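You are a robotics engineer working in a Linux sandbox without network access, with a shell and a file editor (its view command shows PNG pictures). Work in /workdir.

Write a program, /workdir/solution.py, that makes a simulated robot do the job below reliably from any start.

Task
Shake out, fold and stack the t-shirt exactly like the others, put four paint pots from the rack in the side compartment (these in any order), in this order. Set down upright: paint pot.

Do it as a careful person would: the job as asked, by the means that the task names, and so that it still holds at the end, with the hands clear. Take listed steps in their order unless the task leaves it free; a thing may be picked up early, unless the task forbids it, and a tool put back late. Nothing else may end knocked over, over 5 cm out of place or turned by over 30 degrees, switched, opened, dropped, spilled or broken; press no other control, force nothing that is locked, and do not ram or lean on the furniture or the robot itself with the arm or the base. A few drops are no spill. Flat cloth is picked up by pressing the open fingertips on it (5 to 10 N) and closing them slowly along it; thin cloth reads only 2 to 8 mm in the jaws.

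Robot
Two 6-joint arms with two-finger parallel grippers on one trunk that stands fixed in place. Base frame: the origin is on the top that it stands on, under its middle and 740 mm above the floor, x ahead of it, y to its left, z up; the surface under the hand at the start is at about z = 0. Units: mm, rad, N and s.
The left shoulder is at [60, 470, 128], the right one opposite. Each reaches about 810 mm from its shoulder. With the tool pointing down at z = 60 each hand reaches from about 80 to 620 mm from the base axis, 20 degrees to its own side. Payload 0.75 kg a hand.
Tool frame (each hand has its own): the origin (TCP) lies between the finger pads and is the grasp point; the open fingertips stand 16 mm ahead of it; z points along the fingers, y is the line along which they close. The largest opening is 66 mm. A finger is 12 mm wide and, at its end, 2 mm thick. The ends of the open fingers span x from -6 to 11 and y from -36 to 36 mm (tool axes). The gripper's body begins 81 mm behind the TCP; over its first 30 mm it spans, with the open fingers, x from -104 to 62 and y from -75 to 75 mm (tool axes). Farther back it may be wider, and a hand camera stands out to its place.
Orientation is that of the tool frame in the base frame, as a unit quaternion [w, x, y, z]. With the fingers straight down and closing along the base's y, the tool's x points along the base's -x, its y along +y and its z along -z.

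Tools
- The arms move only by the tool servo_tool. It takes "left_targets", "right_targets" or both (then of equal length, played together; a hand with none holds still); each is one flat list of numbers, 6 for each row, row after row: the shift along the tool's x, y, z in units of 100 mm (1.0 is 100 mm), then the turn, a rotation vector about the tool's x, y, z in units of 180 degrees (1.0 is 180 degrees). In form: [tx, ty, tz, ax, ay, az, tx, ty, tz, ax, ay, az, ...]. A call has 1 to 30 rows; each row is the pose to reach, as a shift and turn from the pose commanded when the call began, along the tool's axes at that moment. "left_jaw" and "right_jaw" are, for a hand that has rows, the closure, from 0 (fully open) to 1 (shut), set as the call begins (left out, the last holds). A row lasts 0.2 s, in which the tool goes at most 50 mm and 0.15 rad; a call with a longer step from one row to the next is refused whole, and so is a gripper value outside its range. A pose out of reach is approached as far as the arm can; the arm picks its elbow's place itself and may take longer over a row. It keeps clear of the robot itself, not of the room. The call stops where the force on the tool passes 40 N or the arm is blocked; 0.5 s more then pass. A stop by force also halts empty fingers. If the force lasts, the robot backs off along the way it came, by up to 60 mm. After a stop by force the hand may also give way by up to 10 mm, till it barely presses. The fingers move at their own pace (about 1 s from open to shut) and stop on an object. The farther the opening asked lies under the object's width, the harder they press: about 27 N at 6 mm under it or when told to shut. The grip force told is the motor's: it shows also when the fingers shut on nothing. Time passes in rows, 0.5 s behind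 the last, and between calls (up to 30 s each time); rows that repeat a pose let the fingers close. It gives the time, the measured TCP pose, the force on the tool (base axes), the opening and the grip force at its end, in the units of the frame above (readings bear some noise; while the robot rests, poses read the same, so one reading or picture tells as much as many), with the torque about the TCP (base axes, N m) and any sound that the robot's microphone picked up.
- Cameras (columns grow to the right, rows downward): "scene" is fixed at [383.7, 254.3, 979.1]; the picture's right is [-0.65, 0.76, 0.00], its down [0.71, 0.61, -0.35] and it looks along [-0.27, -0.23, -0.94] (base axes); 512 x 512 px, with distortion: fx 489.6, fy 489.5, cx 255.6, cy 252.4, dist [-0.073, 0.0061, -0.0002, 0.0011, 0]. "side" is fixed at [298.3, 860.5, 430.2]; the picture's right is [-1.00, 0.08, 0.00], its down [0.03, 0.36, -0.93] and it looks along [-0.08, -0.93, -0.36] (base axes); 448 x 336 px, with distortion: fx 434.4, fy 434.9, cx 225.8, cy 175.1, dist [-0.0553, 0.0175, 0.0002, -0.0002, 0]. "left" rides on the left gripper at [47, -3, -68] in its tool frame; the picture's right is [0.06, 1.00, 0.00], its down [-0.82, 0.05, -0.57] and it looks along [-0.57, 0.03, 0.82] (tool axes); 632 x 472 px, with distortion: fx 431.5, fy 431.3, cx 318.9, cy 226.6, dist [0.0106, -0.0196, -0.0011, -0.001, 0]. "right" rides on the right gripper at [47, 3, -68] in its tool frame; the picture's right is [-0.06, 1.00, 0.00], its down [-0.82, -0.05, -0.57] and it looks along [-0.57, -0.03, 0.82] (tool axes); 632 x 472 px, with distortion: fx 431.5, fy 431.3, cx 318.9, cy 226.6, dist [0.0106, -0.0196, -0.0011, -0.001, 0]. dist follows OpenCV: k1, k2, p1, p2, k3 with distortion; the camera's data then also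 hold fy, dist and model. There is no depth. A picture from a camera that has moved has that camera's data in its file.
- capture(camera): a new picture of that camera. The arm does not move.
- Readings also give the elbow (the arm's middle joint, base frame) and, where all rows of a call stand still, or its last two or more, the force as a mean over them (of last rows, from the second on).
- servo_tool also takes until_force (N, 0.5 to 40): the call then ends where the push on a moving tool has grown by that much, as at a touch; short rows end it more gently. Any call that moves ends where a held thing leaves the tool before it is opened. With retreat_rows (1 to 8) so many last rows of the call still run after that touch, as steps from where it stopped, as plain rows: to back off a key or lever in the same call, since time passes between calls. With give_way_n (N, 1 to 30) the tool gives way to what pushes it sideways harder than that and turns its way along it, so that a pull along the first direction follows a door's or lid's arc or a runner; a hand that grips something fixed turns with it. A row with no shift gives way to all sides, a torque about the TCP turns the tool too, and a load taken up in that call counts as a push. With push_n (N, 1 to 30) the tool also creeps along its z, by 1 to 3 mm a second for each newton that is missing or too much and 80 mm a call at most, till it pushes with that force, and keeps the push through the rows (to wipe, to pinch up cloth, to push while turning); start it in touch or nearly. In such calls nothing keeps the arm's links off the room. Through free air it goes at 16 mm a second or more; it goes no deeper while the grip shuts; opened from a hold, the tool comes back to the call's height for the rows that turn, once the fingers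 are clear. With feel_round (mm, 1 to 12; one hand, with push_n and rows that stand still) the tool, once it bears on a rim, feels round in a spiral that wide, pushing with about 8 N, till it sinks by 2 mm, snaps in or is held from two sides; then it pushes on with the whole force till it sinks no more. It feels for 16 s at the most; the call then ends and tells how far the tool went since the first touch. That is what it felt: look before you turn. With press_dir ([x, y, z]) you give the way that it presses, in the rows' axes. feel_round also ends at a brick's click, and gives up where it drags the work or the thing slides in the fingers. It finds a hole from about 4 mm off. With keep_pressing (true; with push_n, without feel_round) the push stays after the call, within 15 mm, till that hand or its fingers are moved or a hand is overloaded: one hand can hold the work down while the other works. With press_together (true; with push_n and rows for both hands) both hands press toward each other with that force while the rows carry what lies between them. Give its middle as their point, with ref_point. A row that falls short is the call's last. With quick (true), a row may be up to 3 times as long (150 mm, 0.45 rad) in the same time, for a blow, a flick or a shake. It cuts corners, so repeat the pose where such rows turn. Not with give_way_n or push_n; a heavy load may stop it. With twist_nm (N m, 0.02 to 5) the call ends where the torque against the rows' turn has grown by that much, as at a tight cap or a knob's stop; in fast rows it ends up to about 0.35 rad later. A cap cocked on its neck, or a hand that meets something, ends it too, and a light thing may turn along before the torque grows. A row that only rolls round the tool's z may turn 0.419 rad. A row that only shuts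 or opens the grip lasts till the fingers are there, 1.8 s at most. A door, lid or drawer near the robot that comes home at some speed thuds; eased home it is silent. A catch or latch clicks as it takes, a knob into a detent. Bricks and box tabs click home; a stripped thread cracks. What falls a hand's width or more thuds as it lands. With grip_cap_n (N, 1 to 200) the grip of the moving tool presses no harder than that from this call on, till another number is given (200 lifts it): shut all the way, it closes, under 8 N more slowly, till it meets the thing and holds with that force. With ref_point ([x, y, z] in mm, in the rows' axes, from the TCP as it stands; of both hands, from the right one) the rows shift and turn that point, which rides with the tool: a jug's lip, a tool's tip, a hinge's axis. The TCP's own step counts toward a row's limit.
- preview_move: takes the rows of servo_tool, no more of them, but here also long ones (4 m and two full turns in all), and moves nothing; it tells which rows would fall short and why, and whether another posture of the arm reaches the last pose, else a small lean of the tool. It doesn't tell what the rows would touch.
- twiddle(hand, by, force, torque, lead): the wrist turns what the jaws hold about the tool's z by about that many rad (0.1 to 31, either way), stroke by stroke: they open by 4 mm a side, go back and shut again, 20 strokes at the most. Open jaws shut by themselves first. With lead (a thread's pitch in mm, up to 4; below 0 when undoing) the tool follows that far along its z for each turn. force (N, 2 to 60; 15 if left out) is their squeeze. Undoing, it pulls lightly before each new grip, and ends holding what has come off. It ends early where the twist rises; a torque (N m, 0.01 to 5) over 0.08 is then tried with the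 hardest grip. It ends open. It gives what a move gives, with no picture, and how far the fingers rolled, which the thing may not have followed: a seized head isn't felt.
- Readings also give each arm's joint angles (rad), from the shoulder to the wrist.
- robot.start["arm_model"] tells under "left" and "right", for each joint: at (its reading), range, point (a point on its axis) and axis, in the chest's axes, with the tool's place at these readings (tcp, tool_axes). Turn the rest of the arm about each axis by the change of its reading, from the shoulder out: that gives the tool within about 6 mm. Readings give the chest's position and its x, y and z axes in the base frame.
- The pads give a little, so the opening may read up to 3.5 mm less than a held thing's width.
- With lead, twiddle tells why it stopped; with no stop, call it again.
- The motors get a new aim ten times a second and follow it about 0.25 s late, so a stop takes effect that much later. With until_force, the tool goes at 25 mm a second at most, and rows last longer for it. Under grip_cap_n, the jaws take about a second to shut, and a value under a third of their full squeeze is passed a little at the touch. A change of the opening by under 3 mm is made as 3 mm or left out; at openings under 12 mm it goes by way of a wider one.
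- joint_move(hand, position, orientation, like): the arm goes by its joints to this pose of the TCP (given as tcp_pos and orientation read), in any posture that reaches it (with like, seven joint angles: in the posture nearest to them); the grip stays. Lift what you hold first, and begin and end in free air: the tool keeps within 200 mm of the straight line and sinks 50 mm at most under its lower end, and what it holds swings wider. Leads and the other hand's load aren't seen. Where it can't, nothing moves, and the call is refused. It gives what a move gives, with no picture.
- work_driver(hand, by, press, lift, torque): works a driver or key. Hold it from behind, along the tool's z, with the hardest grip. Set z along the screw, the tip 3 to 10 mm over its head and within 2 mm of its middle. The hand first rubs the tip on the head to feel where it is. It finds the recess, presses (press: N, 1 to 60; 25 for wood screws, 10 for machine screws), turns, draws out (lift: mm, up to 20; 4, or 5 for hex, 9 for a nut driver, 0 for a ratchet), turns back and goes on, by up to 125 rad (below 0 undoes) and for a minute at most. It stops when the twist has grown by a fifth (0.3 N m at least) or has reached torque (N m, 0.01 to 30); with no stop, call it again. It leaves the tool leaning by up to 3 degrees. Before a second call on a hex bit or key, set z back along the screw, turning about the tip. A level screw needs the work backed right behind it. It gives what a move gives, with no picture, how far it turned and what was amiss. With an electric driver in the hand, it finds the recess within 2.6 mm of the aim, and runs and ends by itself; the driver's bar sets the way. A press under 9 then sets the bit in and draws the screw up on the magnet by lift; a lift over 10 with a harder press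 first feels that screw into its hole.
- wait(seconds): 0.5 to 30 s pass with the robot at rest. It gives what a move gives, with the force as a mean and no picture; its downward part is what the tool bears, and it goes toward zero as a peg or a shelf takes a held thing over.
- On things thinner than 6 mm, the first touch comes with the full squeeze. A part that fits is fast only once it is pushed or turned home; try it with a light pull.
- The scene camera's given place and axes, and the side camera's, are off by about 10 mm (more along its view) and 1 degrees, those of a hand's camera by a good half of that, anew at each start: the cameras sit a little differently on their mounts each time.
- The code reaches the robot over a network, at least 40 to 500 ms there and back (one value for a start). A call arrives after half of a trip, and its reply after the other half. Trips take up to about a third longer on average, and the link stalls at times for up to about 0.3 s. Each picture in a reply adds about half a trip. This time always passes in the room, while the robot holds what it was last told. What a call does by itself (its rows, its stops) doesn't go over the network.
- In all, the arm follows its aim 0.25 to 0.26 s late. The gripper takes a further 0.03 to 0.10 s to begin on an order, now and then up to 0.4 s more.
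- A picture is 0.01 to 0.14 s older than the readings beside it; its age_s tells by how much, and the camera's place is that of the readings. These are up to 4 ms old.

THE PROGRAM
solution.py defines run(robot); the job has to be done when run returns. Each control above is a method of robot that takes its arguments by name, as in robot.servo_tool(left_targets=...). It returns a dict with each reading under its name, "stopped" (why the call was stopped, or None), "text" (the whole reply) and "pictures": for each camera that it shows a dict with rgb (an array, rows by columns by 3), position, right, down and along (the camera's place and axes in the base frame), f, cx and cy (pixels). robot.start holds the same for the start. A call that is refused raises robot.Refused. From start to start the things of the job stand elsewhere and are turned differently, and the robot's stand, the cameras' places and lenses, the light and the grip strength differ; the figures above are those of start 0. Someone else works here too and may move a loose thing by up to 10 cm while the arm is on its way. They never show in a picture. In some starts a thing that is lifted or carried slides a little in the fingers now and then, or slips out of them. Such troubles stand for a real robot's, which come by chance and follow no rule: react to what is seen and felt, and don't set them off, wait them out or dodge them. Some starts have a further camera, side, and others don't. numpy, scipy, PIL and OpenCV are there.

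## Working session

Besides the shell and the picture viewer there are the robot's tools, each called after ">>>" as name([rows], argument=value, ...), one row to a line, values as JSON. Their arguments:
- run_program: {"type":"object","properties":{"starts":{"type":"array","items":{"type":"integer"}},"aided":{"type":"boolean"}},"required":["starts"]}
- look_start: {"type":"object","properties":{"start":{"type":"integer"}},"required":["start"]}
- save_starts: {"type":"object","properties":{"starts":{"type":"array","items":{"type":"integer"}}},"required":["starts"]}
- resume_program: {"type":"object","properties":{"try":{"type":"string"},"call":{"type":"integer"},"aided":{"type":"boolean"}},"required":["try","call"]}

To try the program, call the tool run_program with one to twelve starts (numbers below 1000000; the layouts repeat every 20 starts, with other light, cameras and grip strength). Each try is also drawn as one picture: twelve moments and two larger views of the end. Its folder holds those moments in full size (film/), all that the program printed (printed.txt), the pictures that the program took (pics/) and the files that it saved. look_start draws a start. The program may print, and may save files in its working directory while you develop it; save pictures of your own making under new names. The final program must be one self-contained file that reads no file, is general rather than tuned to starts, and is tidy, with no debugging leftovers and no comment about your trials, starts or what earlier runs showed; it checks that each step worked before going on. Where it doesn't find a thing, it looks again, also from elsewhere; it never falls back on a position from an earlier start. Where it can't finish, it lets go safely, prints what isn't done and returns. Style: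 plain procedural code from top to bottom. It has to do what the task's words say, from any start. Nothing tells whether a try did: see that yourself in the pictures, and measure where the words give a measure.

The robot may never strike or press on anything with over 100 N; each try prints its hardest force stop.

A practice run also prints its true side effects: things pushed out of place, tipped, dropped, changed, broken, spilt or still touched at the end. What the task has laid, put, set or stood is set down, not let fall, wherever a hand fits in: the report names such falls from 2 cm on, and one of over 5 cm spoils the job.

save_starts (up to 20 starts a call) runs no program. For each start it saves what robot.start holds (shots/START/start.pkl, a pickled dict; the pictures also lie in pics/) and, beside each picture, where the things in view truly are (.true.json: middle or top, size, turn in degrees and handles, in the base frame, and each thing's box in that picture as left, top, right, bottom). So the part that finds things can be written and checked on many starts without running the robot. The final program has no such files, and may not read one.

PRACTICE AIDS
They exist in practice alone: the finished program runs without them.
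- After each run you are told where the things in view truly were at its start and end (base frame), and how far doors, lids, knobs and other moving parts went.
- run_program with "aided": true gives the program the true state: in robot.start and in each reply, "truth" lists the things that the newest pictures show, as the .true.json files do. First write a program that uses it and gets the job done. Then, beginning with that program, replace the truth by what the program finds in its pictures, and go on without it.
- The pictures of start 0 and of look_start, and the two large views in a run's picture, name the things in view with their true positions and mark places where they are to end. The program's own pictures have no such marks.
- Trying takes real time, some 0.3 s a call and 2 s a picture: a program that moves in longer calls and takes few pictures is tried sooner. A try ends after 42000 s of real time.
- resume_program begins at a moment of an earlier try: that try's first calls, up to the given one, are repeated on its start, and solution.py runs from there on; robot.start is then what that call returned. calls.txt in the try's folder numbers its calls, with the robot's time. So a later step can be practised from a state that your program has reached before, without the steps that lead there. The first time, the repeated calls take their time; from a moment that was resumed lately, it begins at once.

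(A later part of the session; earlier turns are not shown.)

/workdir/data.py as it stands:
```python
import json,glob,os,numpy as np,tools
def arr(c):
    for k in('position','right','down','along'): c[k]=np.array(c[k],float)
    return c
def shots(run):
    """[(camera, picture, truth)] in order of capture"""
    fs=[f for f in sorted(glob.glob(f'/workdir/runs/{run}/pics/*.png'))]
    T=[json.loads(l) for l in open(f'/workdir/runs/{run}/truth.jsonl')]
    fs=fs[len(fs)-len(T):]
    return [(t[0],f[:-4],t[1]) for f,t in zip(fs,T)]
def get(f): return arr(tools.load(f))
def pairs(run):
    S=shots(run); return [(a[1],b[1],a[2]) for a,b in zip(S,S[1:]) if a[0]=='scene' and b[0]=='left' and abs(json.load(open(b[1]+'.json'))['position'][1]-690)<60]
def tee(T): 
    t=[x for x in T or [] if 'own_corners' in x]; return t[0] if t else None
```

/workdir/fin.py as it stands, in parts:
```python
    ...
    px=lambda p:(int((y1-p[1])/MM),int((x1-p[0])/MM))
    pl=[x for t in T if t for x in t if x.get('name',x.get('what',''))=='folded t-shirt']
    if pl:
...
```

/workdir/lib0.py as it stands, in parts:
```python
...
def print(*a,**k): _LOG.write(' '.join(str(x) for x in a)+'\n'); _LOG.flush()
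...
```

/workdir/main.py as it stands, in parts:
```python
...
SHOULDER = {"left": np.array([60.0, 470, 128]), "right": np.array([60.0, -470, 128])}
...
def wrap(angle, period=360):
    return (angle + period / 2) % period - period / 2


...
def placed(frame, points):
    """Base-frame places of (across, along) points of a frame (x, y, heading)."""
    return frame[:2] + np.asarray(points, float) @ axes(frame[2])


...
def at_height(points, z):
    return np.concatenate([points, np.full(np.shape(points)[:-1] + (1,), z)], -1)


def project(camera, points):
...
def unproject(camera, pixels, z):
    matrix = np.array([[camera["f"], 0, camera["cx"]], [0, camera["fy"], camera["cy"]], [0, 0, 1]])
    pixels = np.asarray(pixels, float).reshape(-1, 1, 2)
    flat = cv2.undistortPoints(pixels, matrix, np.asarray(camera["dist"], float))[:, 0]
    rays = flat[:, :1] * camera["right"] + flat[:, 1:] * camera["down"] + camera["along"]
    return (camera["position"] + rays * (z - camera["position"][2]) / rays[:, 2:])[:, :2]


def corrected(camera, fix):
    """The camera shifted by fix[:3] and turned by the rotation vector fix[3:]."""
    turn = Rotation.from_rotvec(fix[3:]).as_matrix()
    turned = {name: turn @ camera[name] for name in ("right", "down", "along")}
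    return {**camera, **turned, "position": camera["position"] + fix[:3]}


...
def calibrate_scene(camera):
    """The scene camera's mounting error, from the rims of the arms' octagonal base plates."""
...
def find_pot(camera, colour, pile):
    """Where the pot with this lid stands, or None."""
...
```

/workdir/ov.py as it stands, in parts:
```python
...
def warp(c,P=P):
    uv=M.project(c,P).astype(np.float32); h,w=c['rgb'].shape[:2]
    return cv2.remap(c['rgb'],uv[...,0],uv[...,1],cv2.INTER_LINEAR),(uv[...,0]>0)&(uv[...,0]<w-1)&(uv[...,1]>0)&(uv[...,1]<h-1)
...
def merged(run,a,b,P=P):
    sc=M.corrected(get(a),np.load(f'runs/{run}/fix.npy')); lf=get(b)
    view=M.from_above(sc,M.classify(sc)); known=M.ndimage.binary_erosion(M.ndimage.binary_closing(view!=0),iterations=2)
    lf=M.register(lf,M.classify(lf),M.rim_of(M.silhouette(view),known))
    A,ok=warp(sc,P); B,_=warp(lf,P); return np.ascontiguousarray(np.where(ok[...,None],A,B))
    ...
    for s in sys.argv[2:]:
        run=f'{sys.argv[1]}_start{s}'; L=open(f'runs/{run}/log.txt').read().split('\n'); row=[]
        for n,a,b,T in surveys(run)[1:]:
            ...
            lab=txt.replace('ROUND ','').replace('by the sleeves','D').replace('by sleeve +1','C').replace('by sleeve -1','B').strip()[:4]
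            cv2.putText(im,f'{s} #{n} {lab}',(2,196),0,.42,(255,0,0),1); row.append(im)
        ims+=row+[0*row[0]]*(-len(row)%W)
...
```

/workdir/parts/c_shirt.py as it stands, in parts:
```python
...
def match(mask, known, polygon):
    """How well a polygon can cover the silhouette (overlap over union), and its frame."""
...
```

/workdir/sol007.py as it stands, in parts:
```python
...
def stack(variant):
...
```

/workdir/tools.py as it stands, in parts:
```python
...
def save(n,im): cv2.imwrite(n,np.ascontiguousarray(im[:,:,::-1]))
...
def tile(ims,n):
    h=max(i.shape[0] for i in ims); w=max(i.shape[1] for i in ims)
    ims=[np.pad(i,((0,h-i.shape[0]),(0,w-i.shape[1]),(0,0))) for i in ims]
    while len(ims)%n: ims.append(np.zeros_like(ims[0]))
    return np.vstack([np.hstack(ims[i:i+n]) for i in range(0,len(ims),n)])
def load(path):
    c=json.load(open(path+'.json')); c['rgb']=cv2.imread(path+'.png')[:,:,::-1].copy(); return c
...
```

View /workdir/v/b.png

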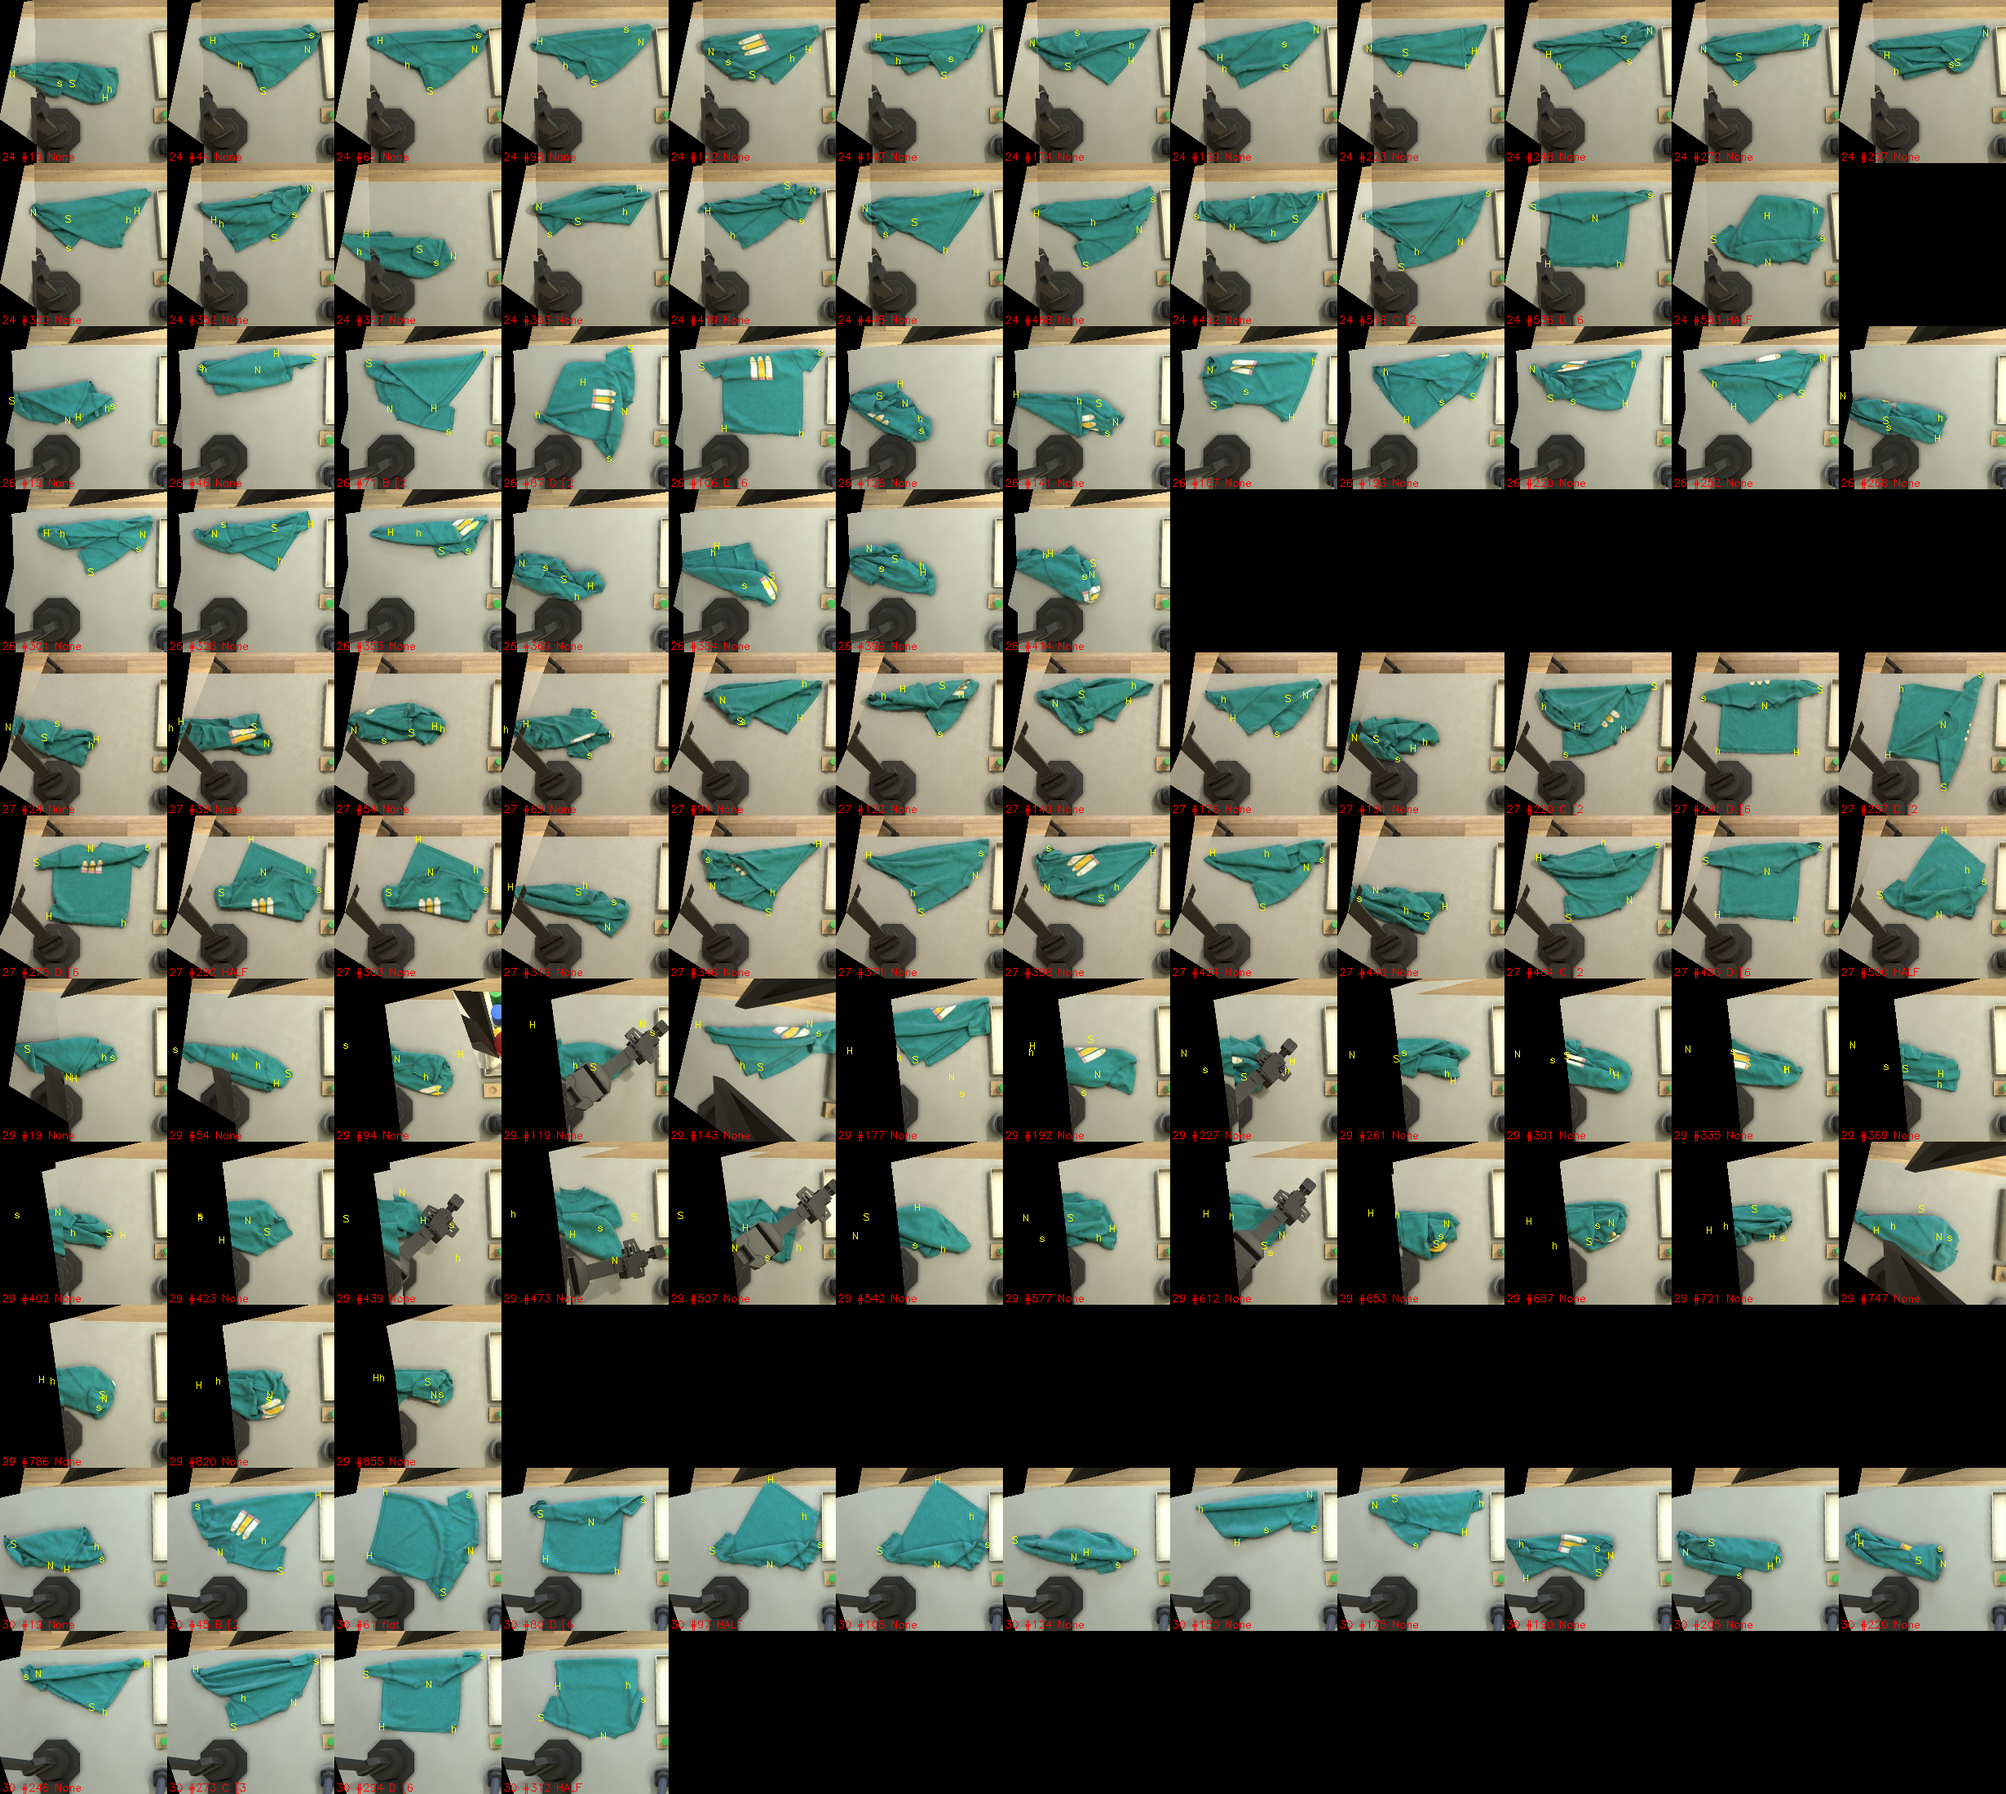

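```bash
cd /workdir && f(){ sed -E 's/\[[0-9]+s\]//; s/ +/ /g; s/servo //' | cut -c1-150; }; grep -B14 -m1 "SETBACK the fingers" runs/032_start29/log.txt | f; echo; grep -A18 -m1 "F hold" runs/032_start23/log.txt | f; echo;  grep -A13 -m1 "F hold" runs/032_start26/log.txt | f; echo; grep -h -E "^HALF|P hold" runs/032_start2[28]/log.txt runs/032_start31/log.txt
```

```text
#33 t=59.3 | l [326 664 44] e=[-4 -6 -1] F=[-4 -4 1] w=2.9 | r [219 175 14] e=[ 7 -3 12] F=[ -1 -11 3] w=0.0
 MISSED ['right']
#34 t=60.2 | l [326 665 44] e=[-4 -5 0] F=[-3 -3 1] w=2.9 | r [210 173 60] e=[ 0 -4 -7] F=[ 5 22 0] w=0.0
#35 t=61.6 | l [326 665 45] e=[-4 -5 0] F=[-4 -4 1] w=2.9 | r [210 172 59] e=[ 0 -5 -8] F=[ 5 21 0] w=48.1
#36 t=62.4 | l [327 665 45] e=[-3 -5 0] F=[-3 -4 1] w=2.9 | r [210 173 53] e=[ 1 -4 9] F=[2 6 2] w=48.1
#37 t=63.4 | l [327 665 45] e=[-3 -5 0] F=[-2 -3 0] w=2.9 | r [210 176 16] e=[ 1 -5 8] F=[ -4 -19 0] w=48.1
 press ('right', [0.3, -1.2, -6.3], -2.4)
#38 t=64.2 | l [327 665 45] e=[-3 -5 0] F=[-3 -3 0] w=2.9 | r [210 178 15] e=[ 1 -4 18] F=[1 5 9] w=47.8
 press ('right', [0.7, 0.3, -6.6], 6.6)
#39 t=65.6 | l [327 665 45] e=[-3 -5 0] F=[-3 -2 0] w=2.9 | r [226 175 14] e=[18 -7 16] F=[ 0 -9 6] w=0.0
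 MISSED ['right']
#40 t=66.5 | l [327 665 45] e=[-3 -5 0] F=[-2 -3 0] w=2.9 | r [210 173 56] e=[ 1 -4 -11] F=[ 3 13 -1] w=0.0
#41 t=67.9 | l [327 665 45] e=[-3 -5 0] F=[-2 -3 0] w=2.9 | r [211 174 58] e=[ 1 -3 -9] F=[ 6 24 0] w=48.4
#42 t=68.7 | l [327 665 45] e=[-3 -5 0] F=[-3 -2 0] w=2.9 | r [211 175 54] e=[ 2 -2 10] F=[ 0 -1 2] w=48.4
SETBACK the fingers did not catch the cloth

 F hold [172.6 304.6 178. ] [406.1 139.8] [416.9 455.1] 701
#104 t=215.2 | l [417 453 47] e=[0 1 6] F=[0 0 3] w=32.0 | r [403 129 55] e=[ 1 -5 11] F=[0 0 2] w=32.0
#105 cap scene TRUE [[172, 470, 4], [176, 143, 2], [521, 58, 14], [459, 565, 1]] [493, 296, 2] 0.74 39.0
 changed 0.0
#106 t=216.5 | l [418 453 20] e=[1 1 9] F=[0 0 8] w=31.6 | r [405 134 26] e=[ 4 -5 20] F=[ -7 -16 8] w=31.9
 press ('right', [2.8, 0.1, 3.4], 5.4) ('left', [1.0, 0.6, 1.1], 5.3)
#107 t=222.2 | l [420 453 19] e=[3 1 8] F=[0 0 6] w=3.2 | r [398 140 25] e=[-3 1 19] F=[ -8 -13 6] w=1.7
#108 t=224.9 | l [484 438 331] e=[1 2 1] F=[-13 2 -9] w=2.6 | r [451 124 310] e=[ 1 9 -20] F=[ 0 1 -5] w=0.0
SETBACK the shirt slipped from the fingers
#109 t=226.3 | l [485 438 332] e=[1 2 2] F=[-12 1 -10] w=2.6 | r [452 123 319] e=[ 2 8 -11] F=[ 4 4 -1] w=50.4
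#110 t=230.2 | l [485 437 332] e=[1 2 2] F=[-10 1 -8] w=2.6 | r [ 283 -428 281] e=[3 2 1] F=[5 2 5] w=50.4
#111 joint t=231.1 | l [485 437 332] e=[1 2 2] F=[-10 1 -8] w=2.6 | r [ 282 -428 279] e=[ 2 2 -1] F=[6 3 5] w=50.4
#112 t=237.8 | l [222 160 531] e=[-108 -510 486] F=[-1 1 -1] w=2.5 | r [ 281 -429 279] e=[ 1 1 -1] F=[4 3 2] w=50.4
#113 t=241.7 | l [325 664 47] e=[-5 -6 2] F=[-5 -5 0] w=2.6 | r [ 281 -429 279] e=[ 1 1 -1] F=[3 2 2] w=50.4
#114 t=243.1 | l [326 666 46] e=[-4 -4 1] F=[-4 -3 1] w=50.1 | r [ 281 -429 279] e=[ 1 1 -1] F=[3 2 1] w=50.4
#115 t=244.4 | l [327 667 147] e=[-3 -3 -8] F=[ 1 0 -4] w=50.1 | r [ 281 -429 279] e=[ 1 1 -1] F=[3 1 2] w=50.4
#116 t=247.3 | l [399 661 341] e=[-1 1 1] F=[-10 -4 -8] w=50.1 | r [ 281 -429 279] e=[ 1 1 -1] F=[2 1 0] w=50.4
#117 joint t=248.2 | l [400 662 342] e=[0 2 2] F=[-9 -5 -9] w=50.1 | r [ 280 -429 279] e=[ 0 1 -1] F=[3 2 1] w=50.4
#118 t=249.3 | l [400 662 342] e=[0 2 2] F=[-10 -5 -9] w=66.0 | r [ 281 -429 278] e=[ 1 1 -2] F=[4 1 3] w=66.0

 F hold [164.5 308.5 177.4] [396.2 145.7] [411.1 468.9] 702
#108 t=214.8 | l [411 474 96] e=[ 0 2 55] F=[0 0 3] w=31.8 | r [393 136 104] e=[ 1 -3 59] F=[2 1 4] w=31.8
#109 t=215.7 | l [411 474 48] e=[-1 2 6] F=[0 0 2] w=31.8 | r [392 135 50] e=[-1 -4 6] F=[-11 -20 0] w=31.8
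#110 cap scene TRUE [[189, 476, 3], [168, 136, 2], [526, 50, 5], [463, 575, 1]] [424, 294, 3] 0.75 25.0
 changed 0.0
#111 t=217.0 | l [412 471 20] e=[0 2 8] F=[0 0 7] w=31.8 | r [393 140 21] e=[-1 -4 10] F=[ -9 -16 3] w=31.8
 press ('right', [0.6, 0.4, -1.4], 4.4) ('left', [0.4, -0.1, 0.5], 5.1)
#112 t=222.7 | l [412 471 19] e=[1 2 7] F=[0 0 5] w=3.3 | r [393 140 20] e=[-1 -3 9] F=[ -8 -15 1] w=1.5
#113 t=225.4 | l [486 450 330] e=[2 3 0] F=[-14 1 -10] w=3.0 | r [450 121 318] e=[ 0 6 -12] F=[ 6 10 2] w=0.0
SETBACK the shirt slipped from the fingers
#114 t=226.9 | l [486 450 330] e=[1 2 0] F=[-13 1 -10] w=3.0 | r [450 121 319] e=[ 0 6 -11] F=[ 7 12 3] w=50.0
#115 t=230.7 | l [486 449 331] e=[1 2 1] F=[-13 1 -10] w=3.0 | r [ 280 -427 281] e=[0 3 1] F=[5 0 4] w=50.0
#116 joint t=231.6 | l [486 449 331] e=[1 2 1] F=[-11 0 -9] w=3.0 | r [ 280 -428 280] e=[0 2 0] F=[4 3 5] w=50.0
#117 t=238.3 | l [258 324 372] e=[ -72 -346 327] F=[ 4 -4 6] w=3.0 | r [ 280 -428 280] e=[0 2 0] F=[1 2 1] w=50.0

HALF [210.6 303.2 173.6] True 980.0 84200.0 341 [-173  180 -201  237 -199  175 -172  176] [228 227 228 228 229 228 229 225 226] 2
  P hold -99 -229 27 3.6 4.2 [219.1 215.7] [409.3 181.4] 195 180
HALF [205.3 299.2 171.8] True 10412.0 88816.0 348 [-173  172 -193  197 -205  213 -187  169] [220 221 231 256 243 251 228 225 226] 4
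  P hold -97 -235 37 5.6 1.8 [210.6 211.5] [400.3 173.1] 188 182
HALF [194.  298.1 171.8] True 10488.0 96120.0 356 [-177  178 -219  198 -228  221 -204  190] [219 222 238 267 255 262 244 225 218] 8
  P hold -93 -243 50 4.5 3.2 [200.7 210.2] [393.9 175.2] 186 174
```

```bash
cd /workdir && cat > stk.py <<'E'
"""python stk.py RUN starts : half state + stacked views"""
import sys,re,json,glob,subprocess,numpy as np,cv2,os,main as M
from data import *; from tools import tile,save; import ov
MM=1.15; ims=[]
def grid(x0,x1,y0,y1,z):
    X,Y=np.meshgrid(np.arange(x1,x0,-MM),np.arange(y1,y0,-MM),indexing='ij'); return M.at_height(np.stack([X,Y],-1),z)
for s in sys.argv[2:]:
    run=f'{sys.argv[1]}_start{s}'; L=open(f'runs/{run}/log.txt').read().split('\n'); S=shots(run); N=[json.loads(l)[2] for l in open(f'runs/{run}/truth.jsonl')]
    by=dict(zip(N,S)); fix=np.load(f'runs/{run}/fix.npy')
    for i,l in enumerate(L):
        if not l.startswith('STACKED'): continue
        h=max(k for k in range(i) if L[k].startswith('HALF')); n=[int(re.match(r'#(\d+)',x).group(1)) for x in L[:h] if ' cap scene' in x][-1]
        im=ov.warp(M.corrected(get(by[n][1]),fix),grid(170,500,60,540,6))[0]; cv2.putText(im,f'{s} #{n}',(2,14),0,.5,(255,0,0),1); row=[im]
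        n=[int(re.match(r'#(\d+)',x).group(1)) for x in L[i:] if ' cap scene' in x][0]; T=by[n][2]
        p=max([x for x in T if x.get('name',x.get('what'))=='folded t-shirt'] or [x for t in S[:S.index(by[n])] for x in t[2] or [] if x.get('name',x.get('what'))=='folded t-shirt'][-2:],key=lambda x:x['centre'][2]); fr=np.r_[p['centre'][:2],M.wrap(p['yaw'],90)]
        x1,y1=fr[0]+165,fr[1]+155; px=lambda p:(int((y1-p[1])/MM),int((x1-p[0])/MM))
        im=ov.warp(M.corrected(get(by[n][1]),fix),grid(x1-330,x1,y1-310,y1,62))[0]; t=tee(T)
        for m,col in((0,(255,255,0)),(15,(255,0,0))): cv2.polylines(im,[np.int32([px(q) for q in M.placed(fr,(M.PILE_HALF+m)*M.CORNERS)])],True,col,1)
        if t: cv2.putText(im,f"top {t['top_z']} open {t['lies_open']}",(2,14),0,.45,(255,0,0),1)
        row.append(im); n=[int(re.match(r'#(\d+)',x).group(1)) for x in L[i:] if ' cap right' in x][0]
        row.append(cv2.resize(get(by[n][1])['rgb'][20:400,100:540],(332,287),interpolation=cv2.INTER_AREA))
        ims.append(np.hstack([r[:286] for r in row])[:,:1018])
save('v/a.png',np.uint8(np.clip(tile(ims,2 if len(ims)>1 else 1)*1.15,0,255)))
E
python stk.py 032 22 28 31
```

```text
(no output)
```

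View /workdir/v/a.png

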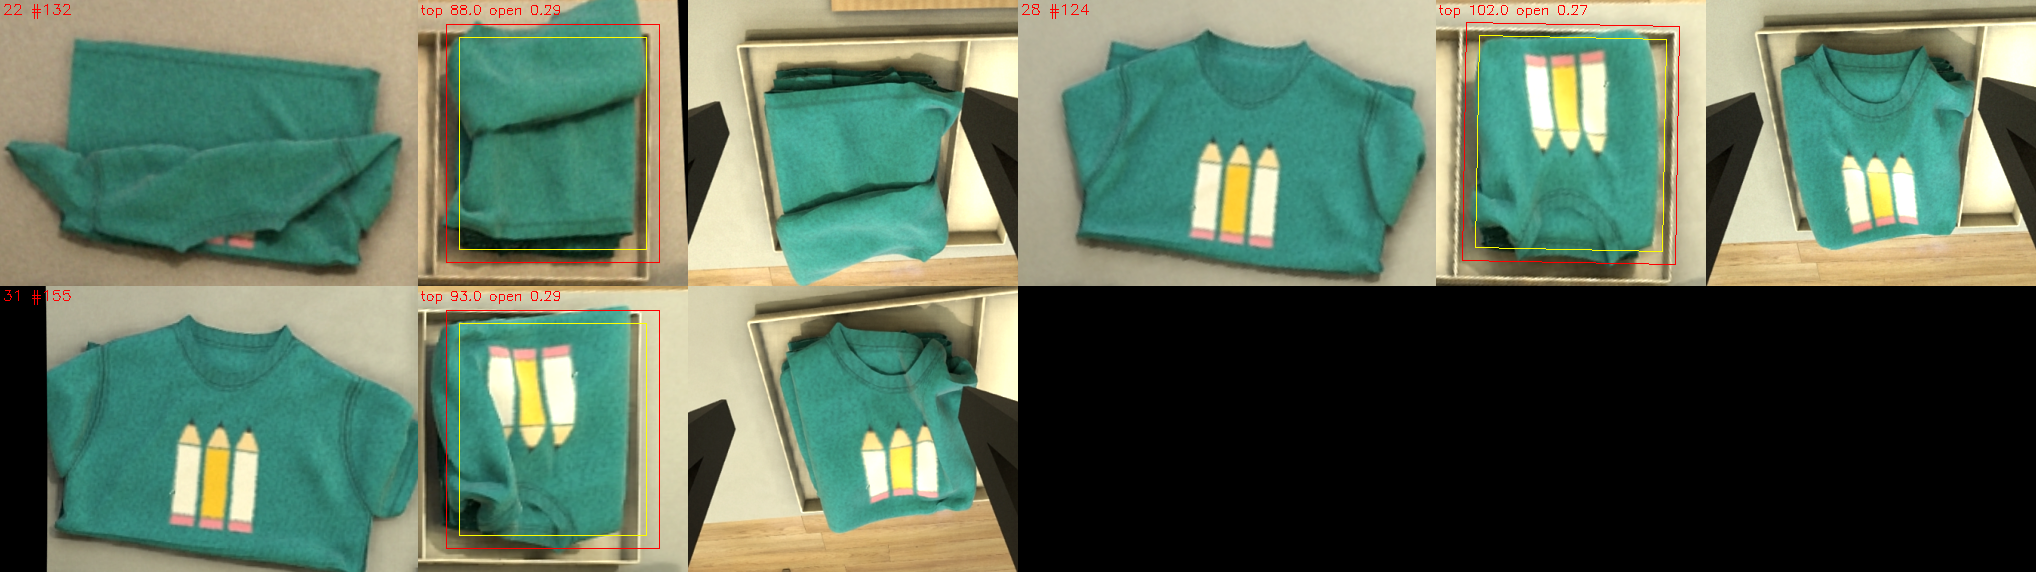

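```bash
cd /workdir && grep -n -E "cap |far end|MISSED" runs/032_start29/log.txt | sed -n 4,20p | cut -c1-130; ls runs/032_start29/pics | grep png | head -24 | tr '\n' ' '; python - <<'E'
import numpy as np
for s in range(20,32): print(s,np.round(np.load(f'/workdir/runs/032_start{s}/fix.npy')*[1,1,1,57,57,57],1))
E
grep -c "" runs/032_start29/calls.txt; sed -n 26,36p runs/032_start29/calls.txt | cut -c1-120
```

```text
9:#7 cap scene TRUE [[308, 254, 2], [351, 325, 5], [407, 330, 1], [238, 270, 1]] [336, 433, 9] 0.17 88.0
17:#13 cap scene TRUE [[200, 396, 17], [293, 260, 1], [293, 221, 3], [327, 598, 43]] [209, 421, 2] 0.32 55.0
23:#19 cap scene TRUE [[200, 395, 16], [293, 260, 1], [293, 221, 3], [328, 600, 37]] [208, 420, 2] 0.33 43.0
24:#20 cap left TRUE [[200, 395, 16], [293, 260, 1], [293, 221, 3], [328, 600, 37]] [208, 420, 2] 0.33 43.0
27:#22 cap scene TRUE [[200, 395, 16], [293, 260, 1], [293, 221, 3], [328, 600, 37]] [208, 420, 2] 0.33 43.0
37:#29 cap scene TRUE [[176, 238, 4], [256, 316, 16], [326, 661, 32], [213, 182, 7]] [298, 423, 2] 0.32 45.0
38:   far end [210.6 182. ] 494 669
45:   MISSED ['right']
54:   MISSED ['right']
70:#54 cap scene TRUE [[176, 238, 3], [257, 318, 16], [328, 682, 15], [221, 184, 4]] [298, 424, 2] 0.34 44.0
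71:#55 cap left TRUE [[176, 238, 3], [257, 318, 16], [328, 682, 15], [221, 184, 4]] [298, 424, 2] 0.34 44.0
74:#57 cap scene TRUE [[176, 238, 3], [257, 318, 16], [328, 682, 15], [221, 184, 4]] [298, 424, 2] 0.34 44.0
79:   MISSED ['left']
91:#69 cap scene TRUE [[301, 159, 2], [206, 313, 23], [344, 663, 23], [147, 264, 1]] [286, 445, 20] 0.4 51.0
92:   far end [284.9 153.7] 508 663
99:   MISSED ['right']
108:   MISSED ['right']
000_left.png 000_right.png 000_scene.png 000_side.png 004_scene.png 005_scene.png 006_left.png 008_scene.png 016_scene.png 023_scene.png 024_left.png 026_scene.png 035_scene.png 065_scene.png 066_left.png 069_scene.png 084_scene.png 1001_right.png 1010_scene.png 113_scene.png 114_left.png 116_scene.png 124_scene.png 141_scene.png 20 [-0.8 21.7 -3.3 -1.4 -0.  -0.2]
21 [ 1.   7.8  9.  -1.2 -0.6  0.3]
22 [ 7.1 19.1  8.8  0.  -0.1 -0. ]
23 [-6.8  3.3 -3.8 -0.8  1.2 -0. ]
24 [-5.4 10.  -1.5 -0.2 -0.2 -0.3]
25 [-3.1  5.  17.4 -0.4  0.4  0.3]
26 [-5.1 14.9  7.8 -0.5  0.1  0.5]
27 [ 8.3 17.3  4.5 -1.2  1.7 -0.3]
28 [11.4 17.   6.2 -1.3  0.2 -0. ]
29 [  7.6 -17.1  30.3  -0.   -0.1  -0.9]
30 [-3.3 22.8 -0.8 -1.7  0.4  0.5]
31 [ 8.  17.7  9.2  0.6  0.3  0.8]
977
26 43.9 s servo_tool
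27 46.5 s servo_tool
28 51.3 s servo_tool
29 51.4 s capture
30 56.1 s servo_tool
31 57.1 s servo_tool
32 57.9 s servo_tool
33 59.3 s servo_tool
34 60.2 s servo_tool
35 61.6 s servo_tool
36 62.4 s servo_tool
```

```bash
cd /workdir && cat > t17.py <<'E'
import sys,numpy as np,cv2,main as M; from data import *; from tools import tile,save
ims=[]
for s in sys.argv[2:]:
    run=f'{sys.argv[1]}_start{s}'; c=get(f'runs/{run}/pics/000_scene'); fix=np.load(f'runs/{run}/fix.npy'); im=cv2.resize(c['rgb'],None,fx=1.25,fy=1.25)
    for cam,col in((c,(255,0,0)),(M.corrected(c,fix),(255,255,0))):
        for x,y,_ in M.SHOULDER.values():
            P=np.array([[x+110.7*np.cos(a),y+110.7*np.sin(a),8] for a in np.radians(np.arange(22.5,360,45))]); cv2.polylines(im,[np.int32(M.project(cam,P)*1.25+.5)],True,col,1)
        P=np.array([[560,y,0.] for y in range(-400,700,50)]); cv2.polylines(im,[np.int32(M.project(cam,P)*1.25+.5)],False,col,1)
    ims.append(im)
save('v/a.png',tile(ims,3))
E
python t17.py 032 29 25 20
```

```text
(no output)
```

View /workdir/v/a.png

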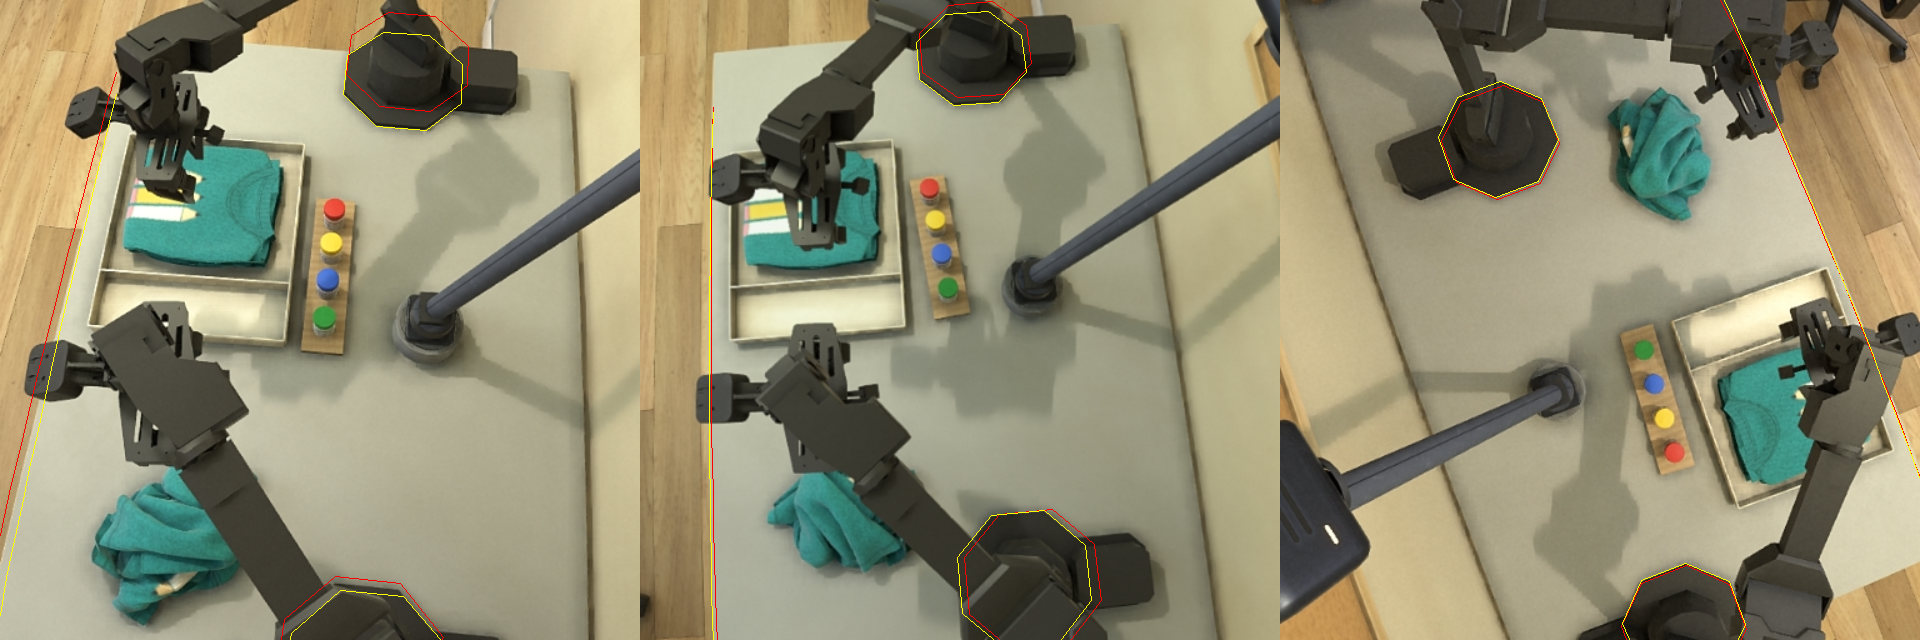

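```bash
cd /workdir && cat > t18.py <<'E'
import sys,numpy as np,cv2,main as M,json; from data import *; from tools import tile,save
from multiprocessing import Pool
def one(run):
    S=shots(run) if run!='032_start29' else None
    c=get(f'runs/{run}/pics/004_scene'); T=json.loads(open(f'runs/{run}/truth.jsonl').readline())[1]
    out=f'{run}'
    cams=[M.corrected(c,np.load(f'runs/{run}/fix.npy')),M.corrected(c,M.calibrate_scene(c))]
    pots=np.array([x['centre'][:2] for x in T if x.get('name',x.get('what'))=='paint pot'])
    for cam in cams:
        f=[M.find_pot(cam,k,np.array([370,-190,0.])) for k in('green','red')]
        out+=' | '+' '.join(str(np.round(p-pots[np.argmin(np.linalg.norm(pots-p,axis=1))])) if p is not None else 'None' for p in f)
    P=np.array([[200,200,0.],[450,150,0],[400,450,0]]); out+='  new-old '+str(np.round(M.unproject(cams[1],M.project(cams[0],P),0)-P[:,:2]).ravel())
    im=cv2.resize(c['rgb'],None,fx=1.25,fy=1.25); cam=cams[1]
    for x,y,_ in M.SHOULDER.values():
        P=np.array([[x+110.7*np.cos(a),y+110.7*np.sin(a),8] for a in np.radians(np.arange(22.5,360,45))]); cv2.polylines(im,[np.int32(M.project(cam,P)*1.25+.5)],True,(255,255,0),1)
    P=np.array([[560,y,0.] for y in range(-400,700,50)]); cv2.polylines(im,[np.int32(M.project(cam,P)*1.25+.5)],False,(255,255,0),1)
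    return out,im
if __name__=='__main__':
    with Pool(2) as p: R=p.map(one,[f'032_start{s}' for s in range(20,32)]+[f'011_start{s}' for s in range(12)])
    print('\n'.join(r[0] for r in R)); save('v/a.png',tile([R[k][1] for k in(9,21,11)],3))
E
python t18.py
```

```text
032_start20 | [-0.  3.] [1. 2.] | [-1.  2.] [0. 2.]  new-old [-1. -1. -1. -1. -0. -1.]
032_start21 | [-1.  1.] [-2. -1.] | [-2.  1.] [-2. -1.]  new-old [-0. -1. -0. -1.  0. -1.]
032_start22 | [2. 3.] [4. 2.] | [1. 3.] [2. 2.]  new-old [-1. -0. -1. -1.  0. -1.]
032_start23 | [-0.  0.] [ 0. -2.] | [-0.  1.] [ 0. -1.]  new-old [ 0.  0. -0.  0. -0. -0.]
032_start24 | [ 1. -1.] [ 0. -2.] | [ 0. -1.] [-0. -2.]  new-old [-1.  0. -1.  0. -1. -0.]
032_start25 | [-1. -1.] [ 1. -2.] | [-1. -1.] [ 1. -2.]  new-old [ 0. -0. -0. -0. -0. -0.]
032_start26 | [-1.  2.] [-2.  0.] | [-1.  2.] [-2.  1.]  new-old [ 0.  0. -0.  1. -0.  0.]
032_start27 | [-0.  1.] [ 0. -0.] | [-0.  1.] [ 0. -0.]  new-old [ 0. -0.  0. -0.  0. -0.]
032_start28 | [1. 1.] [1. 1.] | [1. 1.] [1. 1.]  new-old [ 0. -0. -0. -0.  0. -0.]
032_start29 | [  4. -12.] [ 3. -9.] | [ 0. -5.] [ 1. -5.]  new-old [-5.  9. -3. 11. -7. 12.]
032_start30 | [1. 4.] [2. 2.] | [-0.  4.] [0. 2.]  new-old [-1. -0. -1. -1. -0. -1.]
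032_start31 | [-3.  4.] [-2.  0.] | [ 1. -2.] [ 0. -2.]  new-old [  5.  -9.   1. -11.   4. -15.]
011_start0 | [-1. -0.] [-0. -0.] | [-2.  1.] [-2.  0.]  new-old [-1.  1. -1.  0. -1. -0.]
011_start1 | [0. 0.] [-0. -1.] | [0. 2.] [-1.  0.]  new-old [-0.  0. -0.  0. -1. -1.]
011_start2 | [ 1. -2.] [ 1. -3.] | [ 0. -2.] [ 1. -3.]  new-old [ 0. -0.  0. -0.  0.  0.]
011_start3 | [-1.  2.] [ 1. -1.] | [-1.  1.] [ 1. -1.]  new-old [-0. -0. -1. -0. -1. -1.]
011_start4 | [ 0. -2.] [-0. -2.] | [0. 0.] [-0. -1.]  new-old [-0.  1. -1.  1. -1. -0.]
011_start5 | [-1. -1.] [-0. -1.] | [-1. -1.] [ 0. -0.]  new-old [ 0.  0.  0.  0.  0. -0.]
011_start6 | [-2.  1.] [-2. -1.] | [-2.  1.] [-3. -1.]  new-old [-0. -0. -0. -0. -0. -0.]
011_start7 | [0. 1.] [-0.  1.] | [-0.  1.] [-0.  1.]  new-old [-0. -0. -0. -0. -0. -1.]
011_start8 | [0. 2.] [0. 1.] | [-0.  1.] [-0.  1.]  new-old [-0. -1. -1. -1. -0. -1.]
011_start9 | [-2.  1.] [-1. -0.] | [-2.  3.] [-1.  1.]  new-old [ 0.  1.  0.  1. -1.  1.]
011_start10 | [-0. -1.] [ 0. -2.] | [-0. -1.] [-0. -1.]  new-old [-0.  0. -0. -0. -0. -0.]
011_start11 | [-0. -1.] [ 0. -2.] | [-1. -1.] [-0. -1.]  new-old [-0. -0. -0. -0.  0. -0.]
```

View /workdir/v/a.png

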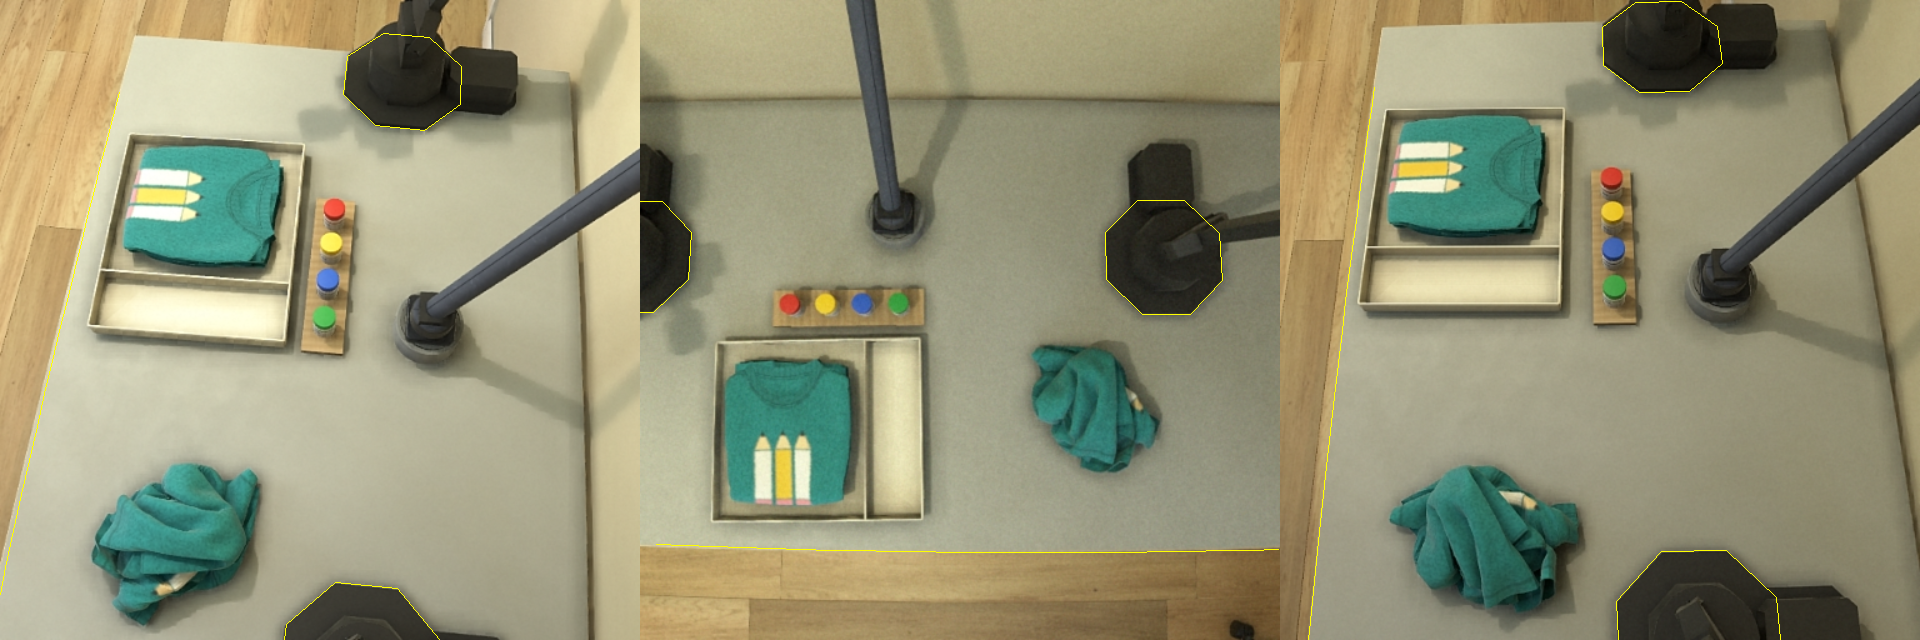

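```bash
cd /workdir && cat > pst.py <<'E'
import re,sys,glob,numpy as np,ast
rows=[]
def rd(l):
    o={}
    for h,m in zip(('left','right'),re.findall(r'\| [lr] \[(.*?)\] e=\[(.*?)\] F=\[(.*?)\] w=([\d.]+)',l)): o[h]=[np.array(x.split(),float) for x in m[:3]]+[float(m[3])]
    return o
for f in sorted(sum([glob.glob(f'runs/{r}_start*/log.txt') for r in sys.argv[1].split(',')],[])):
    L=open(f).read().split('\n'); kind='tip'
    for i,l in enumerate(L):
        if l.startswith('POTS'): break
        if l.startswith('ROUND'): kind='tip'
        if 'F hold' in l: kind='F'
        if l.startswith('HALF'): kind='P'
        if l.startswith('   press') and not L[i+2].startswith('   press'):
            a,b=rd(L[i-1]),rd(L[i+1])
            for h,off,push in re.findall(r"\('(\w+)', (\[.*?\]), ([-\d.]+)\)",l):
                if h in b:
                    r=np.hypot(a[h][0][0]-60,a[h][0][1]-(470 if h=='left' else -470)); sh=b[h][0]-a[h][0]
                    rows.append((f.split('/')[1],kind,h,r,ast.literal_eval(off)[2],float(push),a[h][2][2],b[h][2][2],np.hypot(*sh[:2]),b[h][3]))
if __name__=='__main__':
    for k in('F','P'):
        for r in rows:
            if r[1]==k and r[2]=='right': print(r[0][:3],r[0][9:],k,'r=%d dz=%.0f push=%.1f Fz=%d after=%d shift=%d w=%.1f'%r[3:])
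    for h in('left','right'):
        R=np.array([r[3:] for r in rows if r[2]==h and r[1]=='tip' and 'start29' not in r[0]])
        print(h,len(R),'w hist',np.histogram(R[:,-1],[0,.8,2,2.6,4,8,70])[0])
        for lo,hi in((0,5),(5,6.5),(6.5,8),(8,30)):
            m=(R[:,2]>=lo)&(R[:,2]<hi); print('  push',lo,hi,m.sum(),'weak',(R[m,-1]<2).sum(),'miss',(R[m,-1]<.8).sum())
E
python pst.py 032,011
```

```text
032 20 F r=711 dz=-1 push=5.8 Fz=9 after=8 shift=2 w=2.5
032 20 F r=695 dz=-0 push=5.5 Fz=8 after=6 shift=0 w=2.5
032 21 F r=715 dz=-4 push=4.6 Fz=4 after=4 shift=1 w=3.1
032 21 F r=704 dz=-5 push=5.1 Fz=7 after=6 shift=7 w=4.1
032 22 F r=701 dz=-2 push=6.2 Fz=6 after=6 shift=2 w=3.6
032 23 F r=695 dz=3 push=5.4 Fz=8 after=6 shift=9 w=1.7
032 23 F r=710 dz=4 push=4.3 Fz=7 after=6 shift=8 w=0.5
032 23 F r=712 dz=4 push=5.9 Fz=8 after=8 shift=2 w=4.5
032 24 F r=740 dz=4 push=4.7 Fz=6 after=5 shift=5 w=3.4
032 25 F r=740 dz=-3 push=4.5 Fz=7 after=5 shift=7 w=2.3
032 25 F r=729 dz=-3 push=4.9 Fz=6 after=6 shift=7 w=3.0
032 26 F r=694 dz=-1 push=4.4 Fz=3 after=1 shift=0 w=1.5
032 27 F r=703 dz=-6 push=5.1 Fz=8 after=8 shift=7 w=2.4
032 27 F r=726 dz=-7 push=4.8 Fz=6 after=5 shift=2 w=2.4
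032 28 F r=693 dz=-4 push=4.2 Fz=6 after=7 shift=4 w=1.8
032 30 F r=746 dz=-1 push=4.0 Fz=5 after=5 shift=1 w=2.5
032 30 F r=741 dz=-0 push=5.3 Fz=6 after=5 shift=1 w=1.9
032 31 F r=726 dz=-9 push=7.0 Fz=9 after=6 shift=2 w=5.0
032 22 P r=695 dz=2 push=6.1 Fz=9 after=9 shift=2 w=0.0
032 22 P r=693 dz=1 push=4.4 Fz=5 after=5 shift=6 w=4.2
032 28 P r=687 dz=-4 push=5.9 Fz=9 after=6 shift=1 w=1.8
032 31 P r=683 dz=-8 push=4.3 Fz=7 after=5 shift=4 w=3.2
left 225 w hist [ 10   5  31 122  56   1]
  push 0 5 27 weak 3 miss 2
  push 5 6.5 59 weak 4 miss 0
  push 6.5 8 43 weak 1 miss 1
  push 8 30 96 weak 7 miss 7
right 175 w hist [  1   7  27 105  35   0]
  push 0 5 65 weak 3 miss 1
  push 5 6.5 80 weak 3 miss 0
  push 6.5 8 26 weak 2 miss 0
  push 8 30 4 weak 0 miss 0
```

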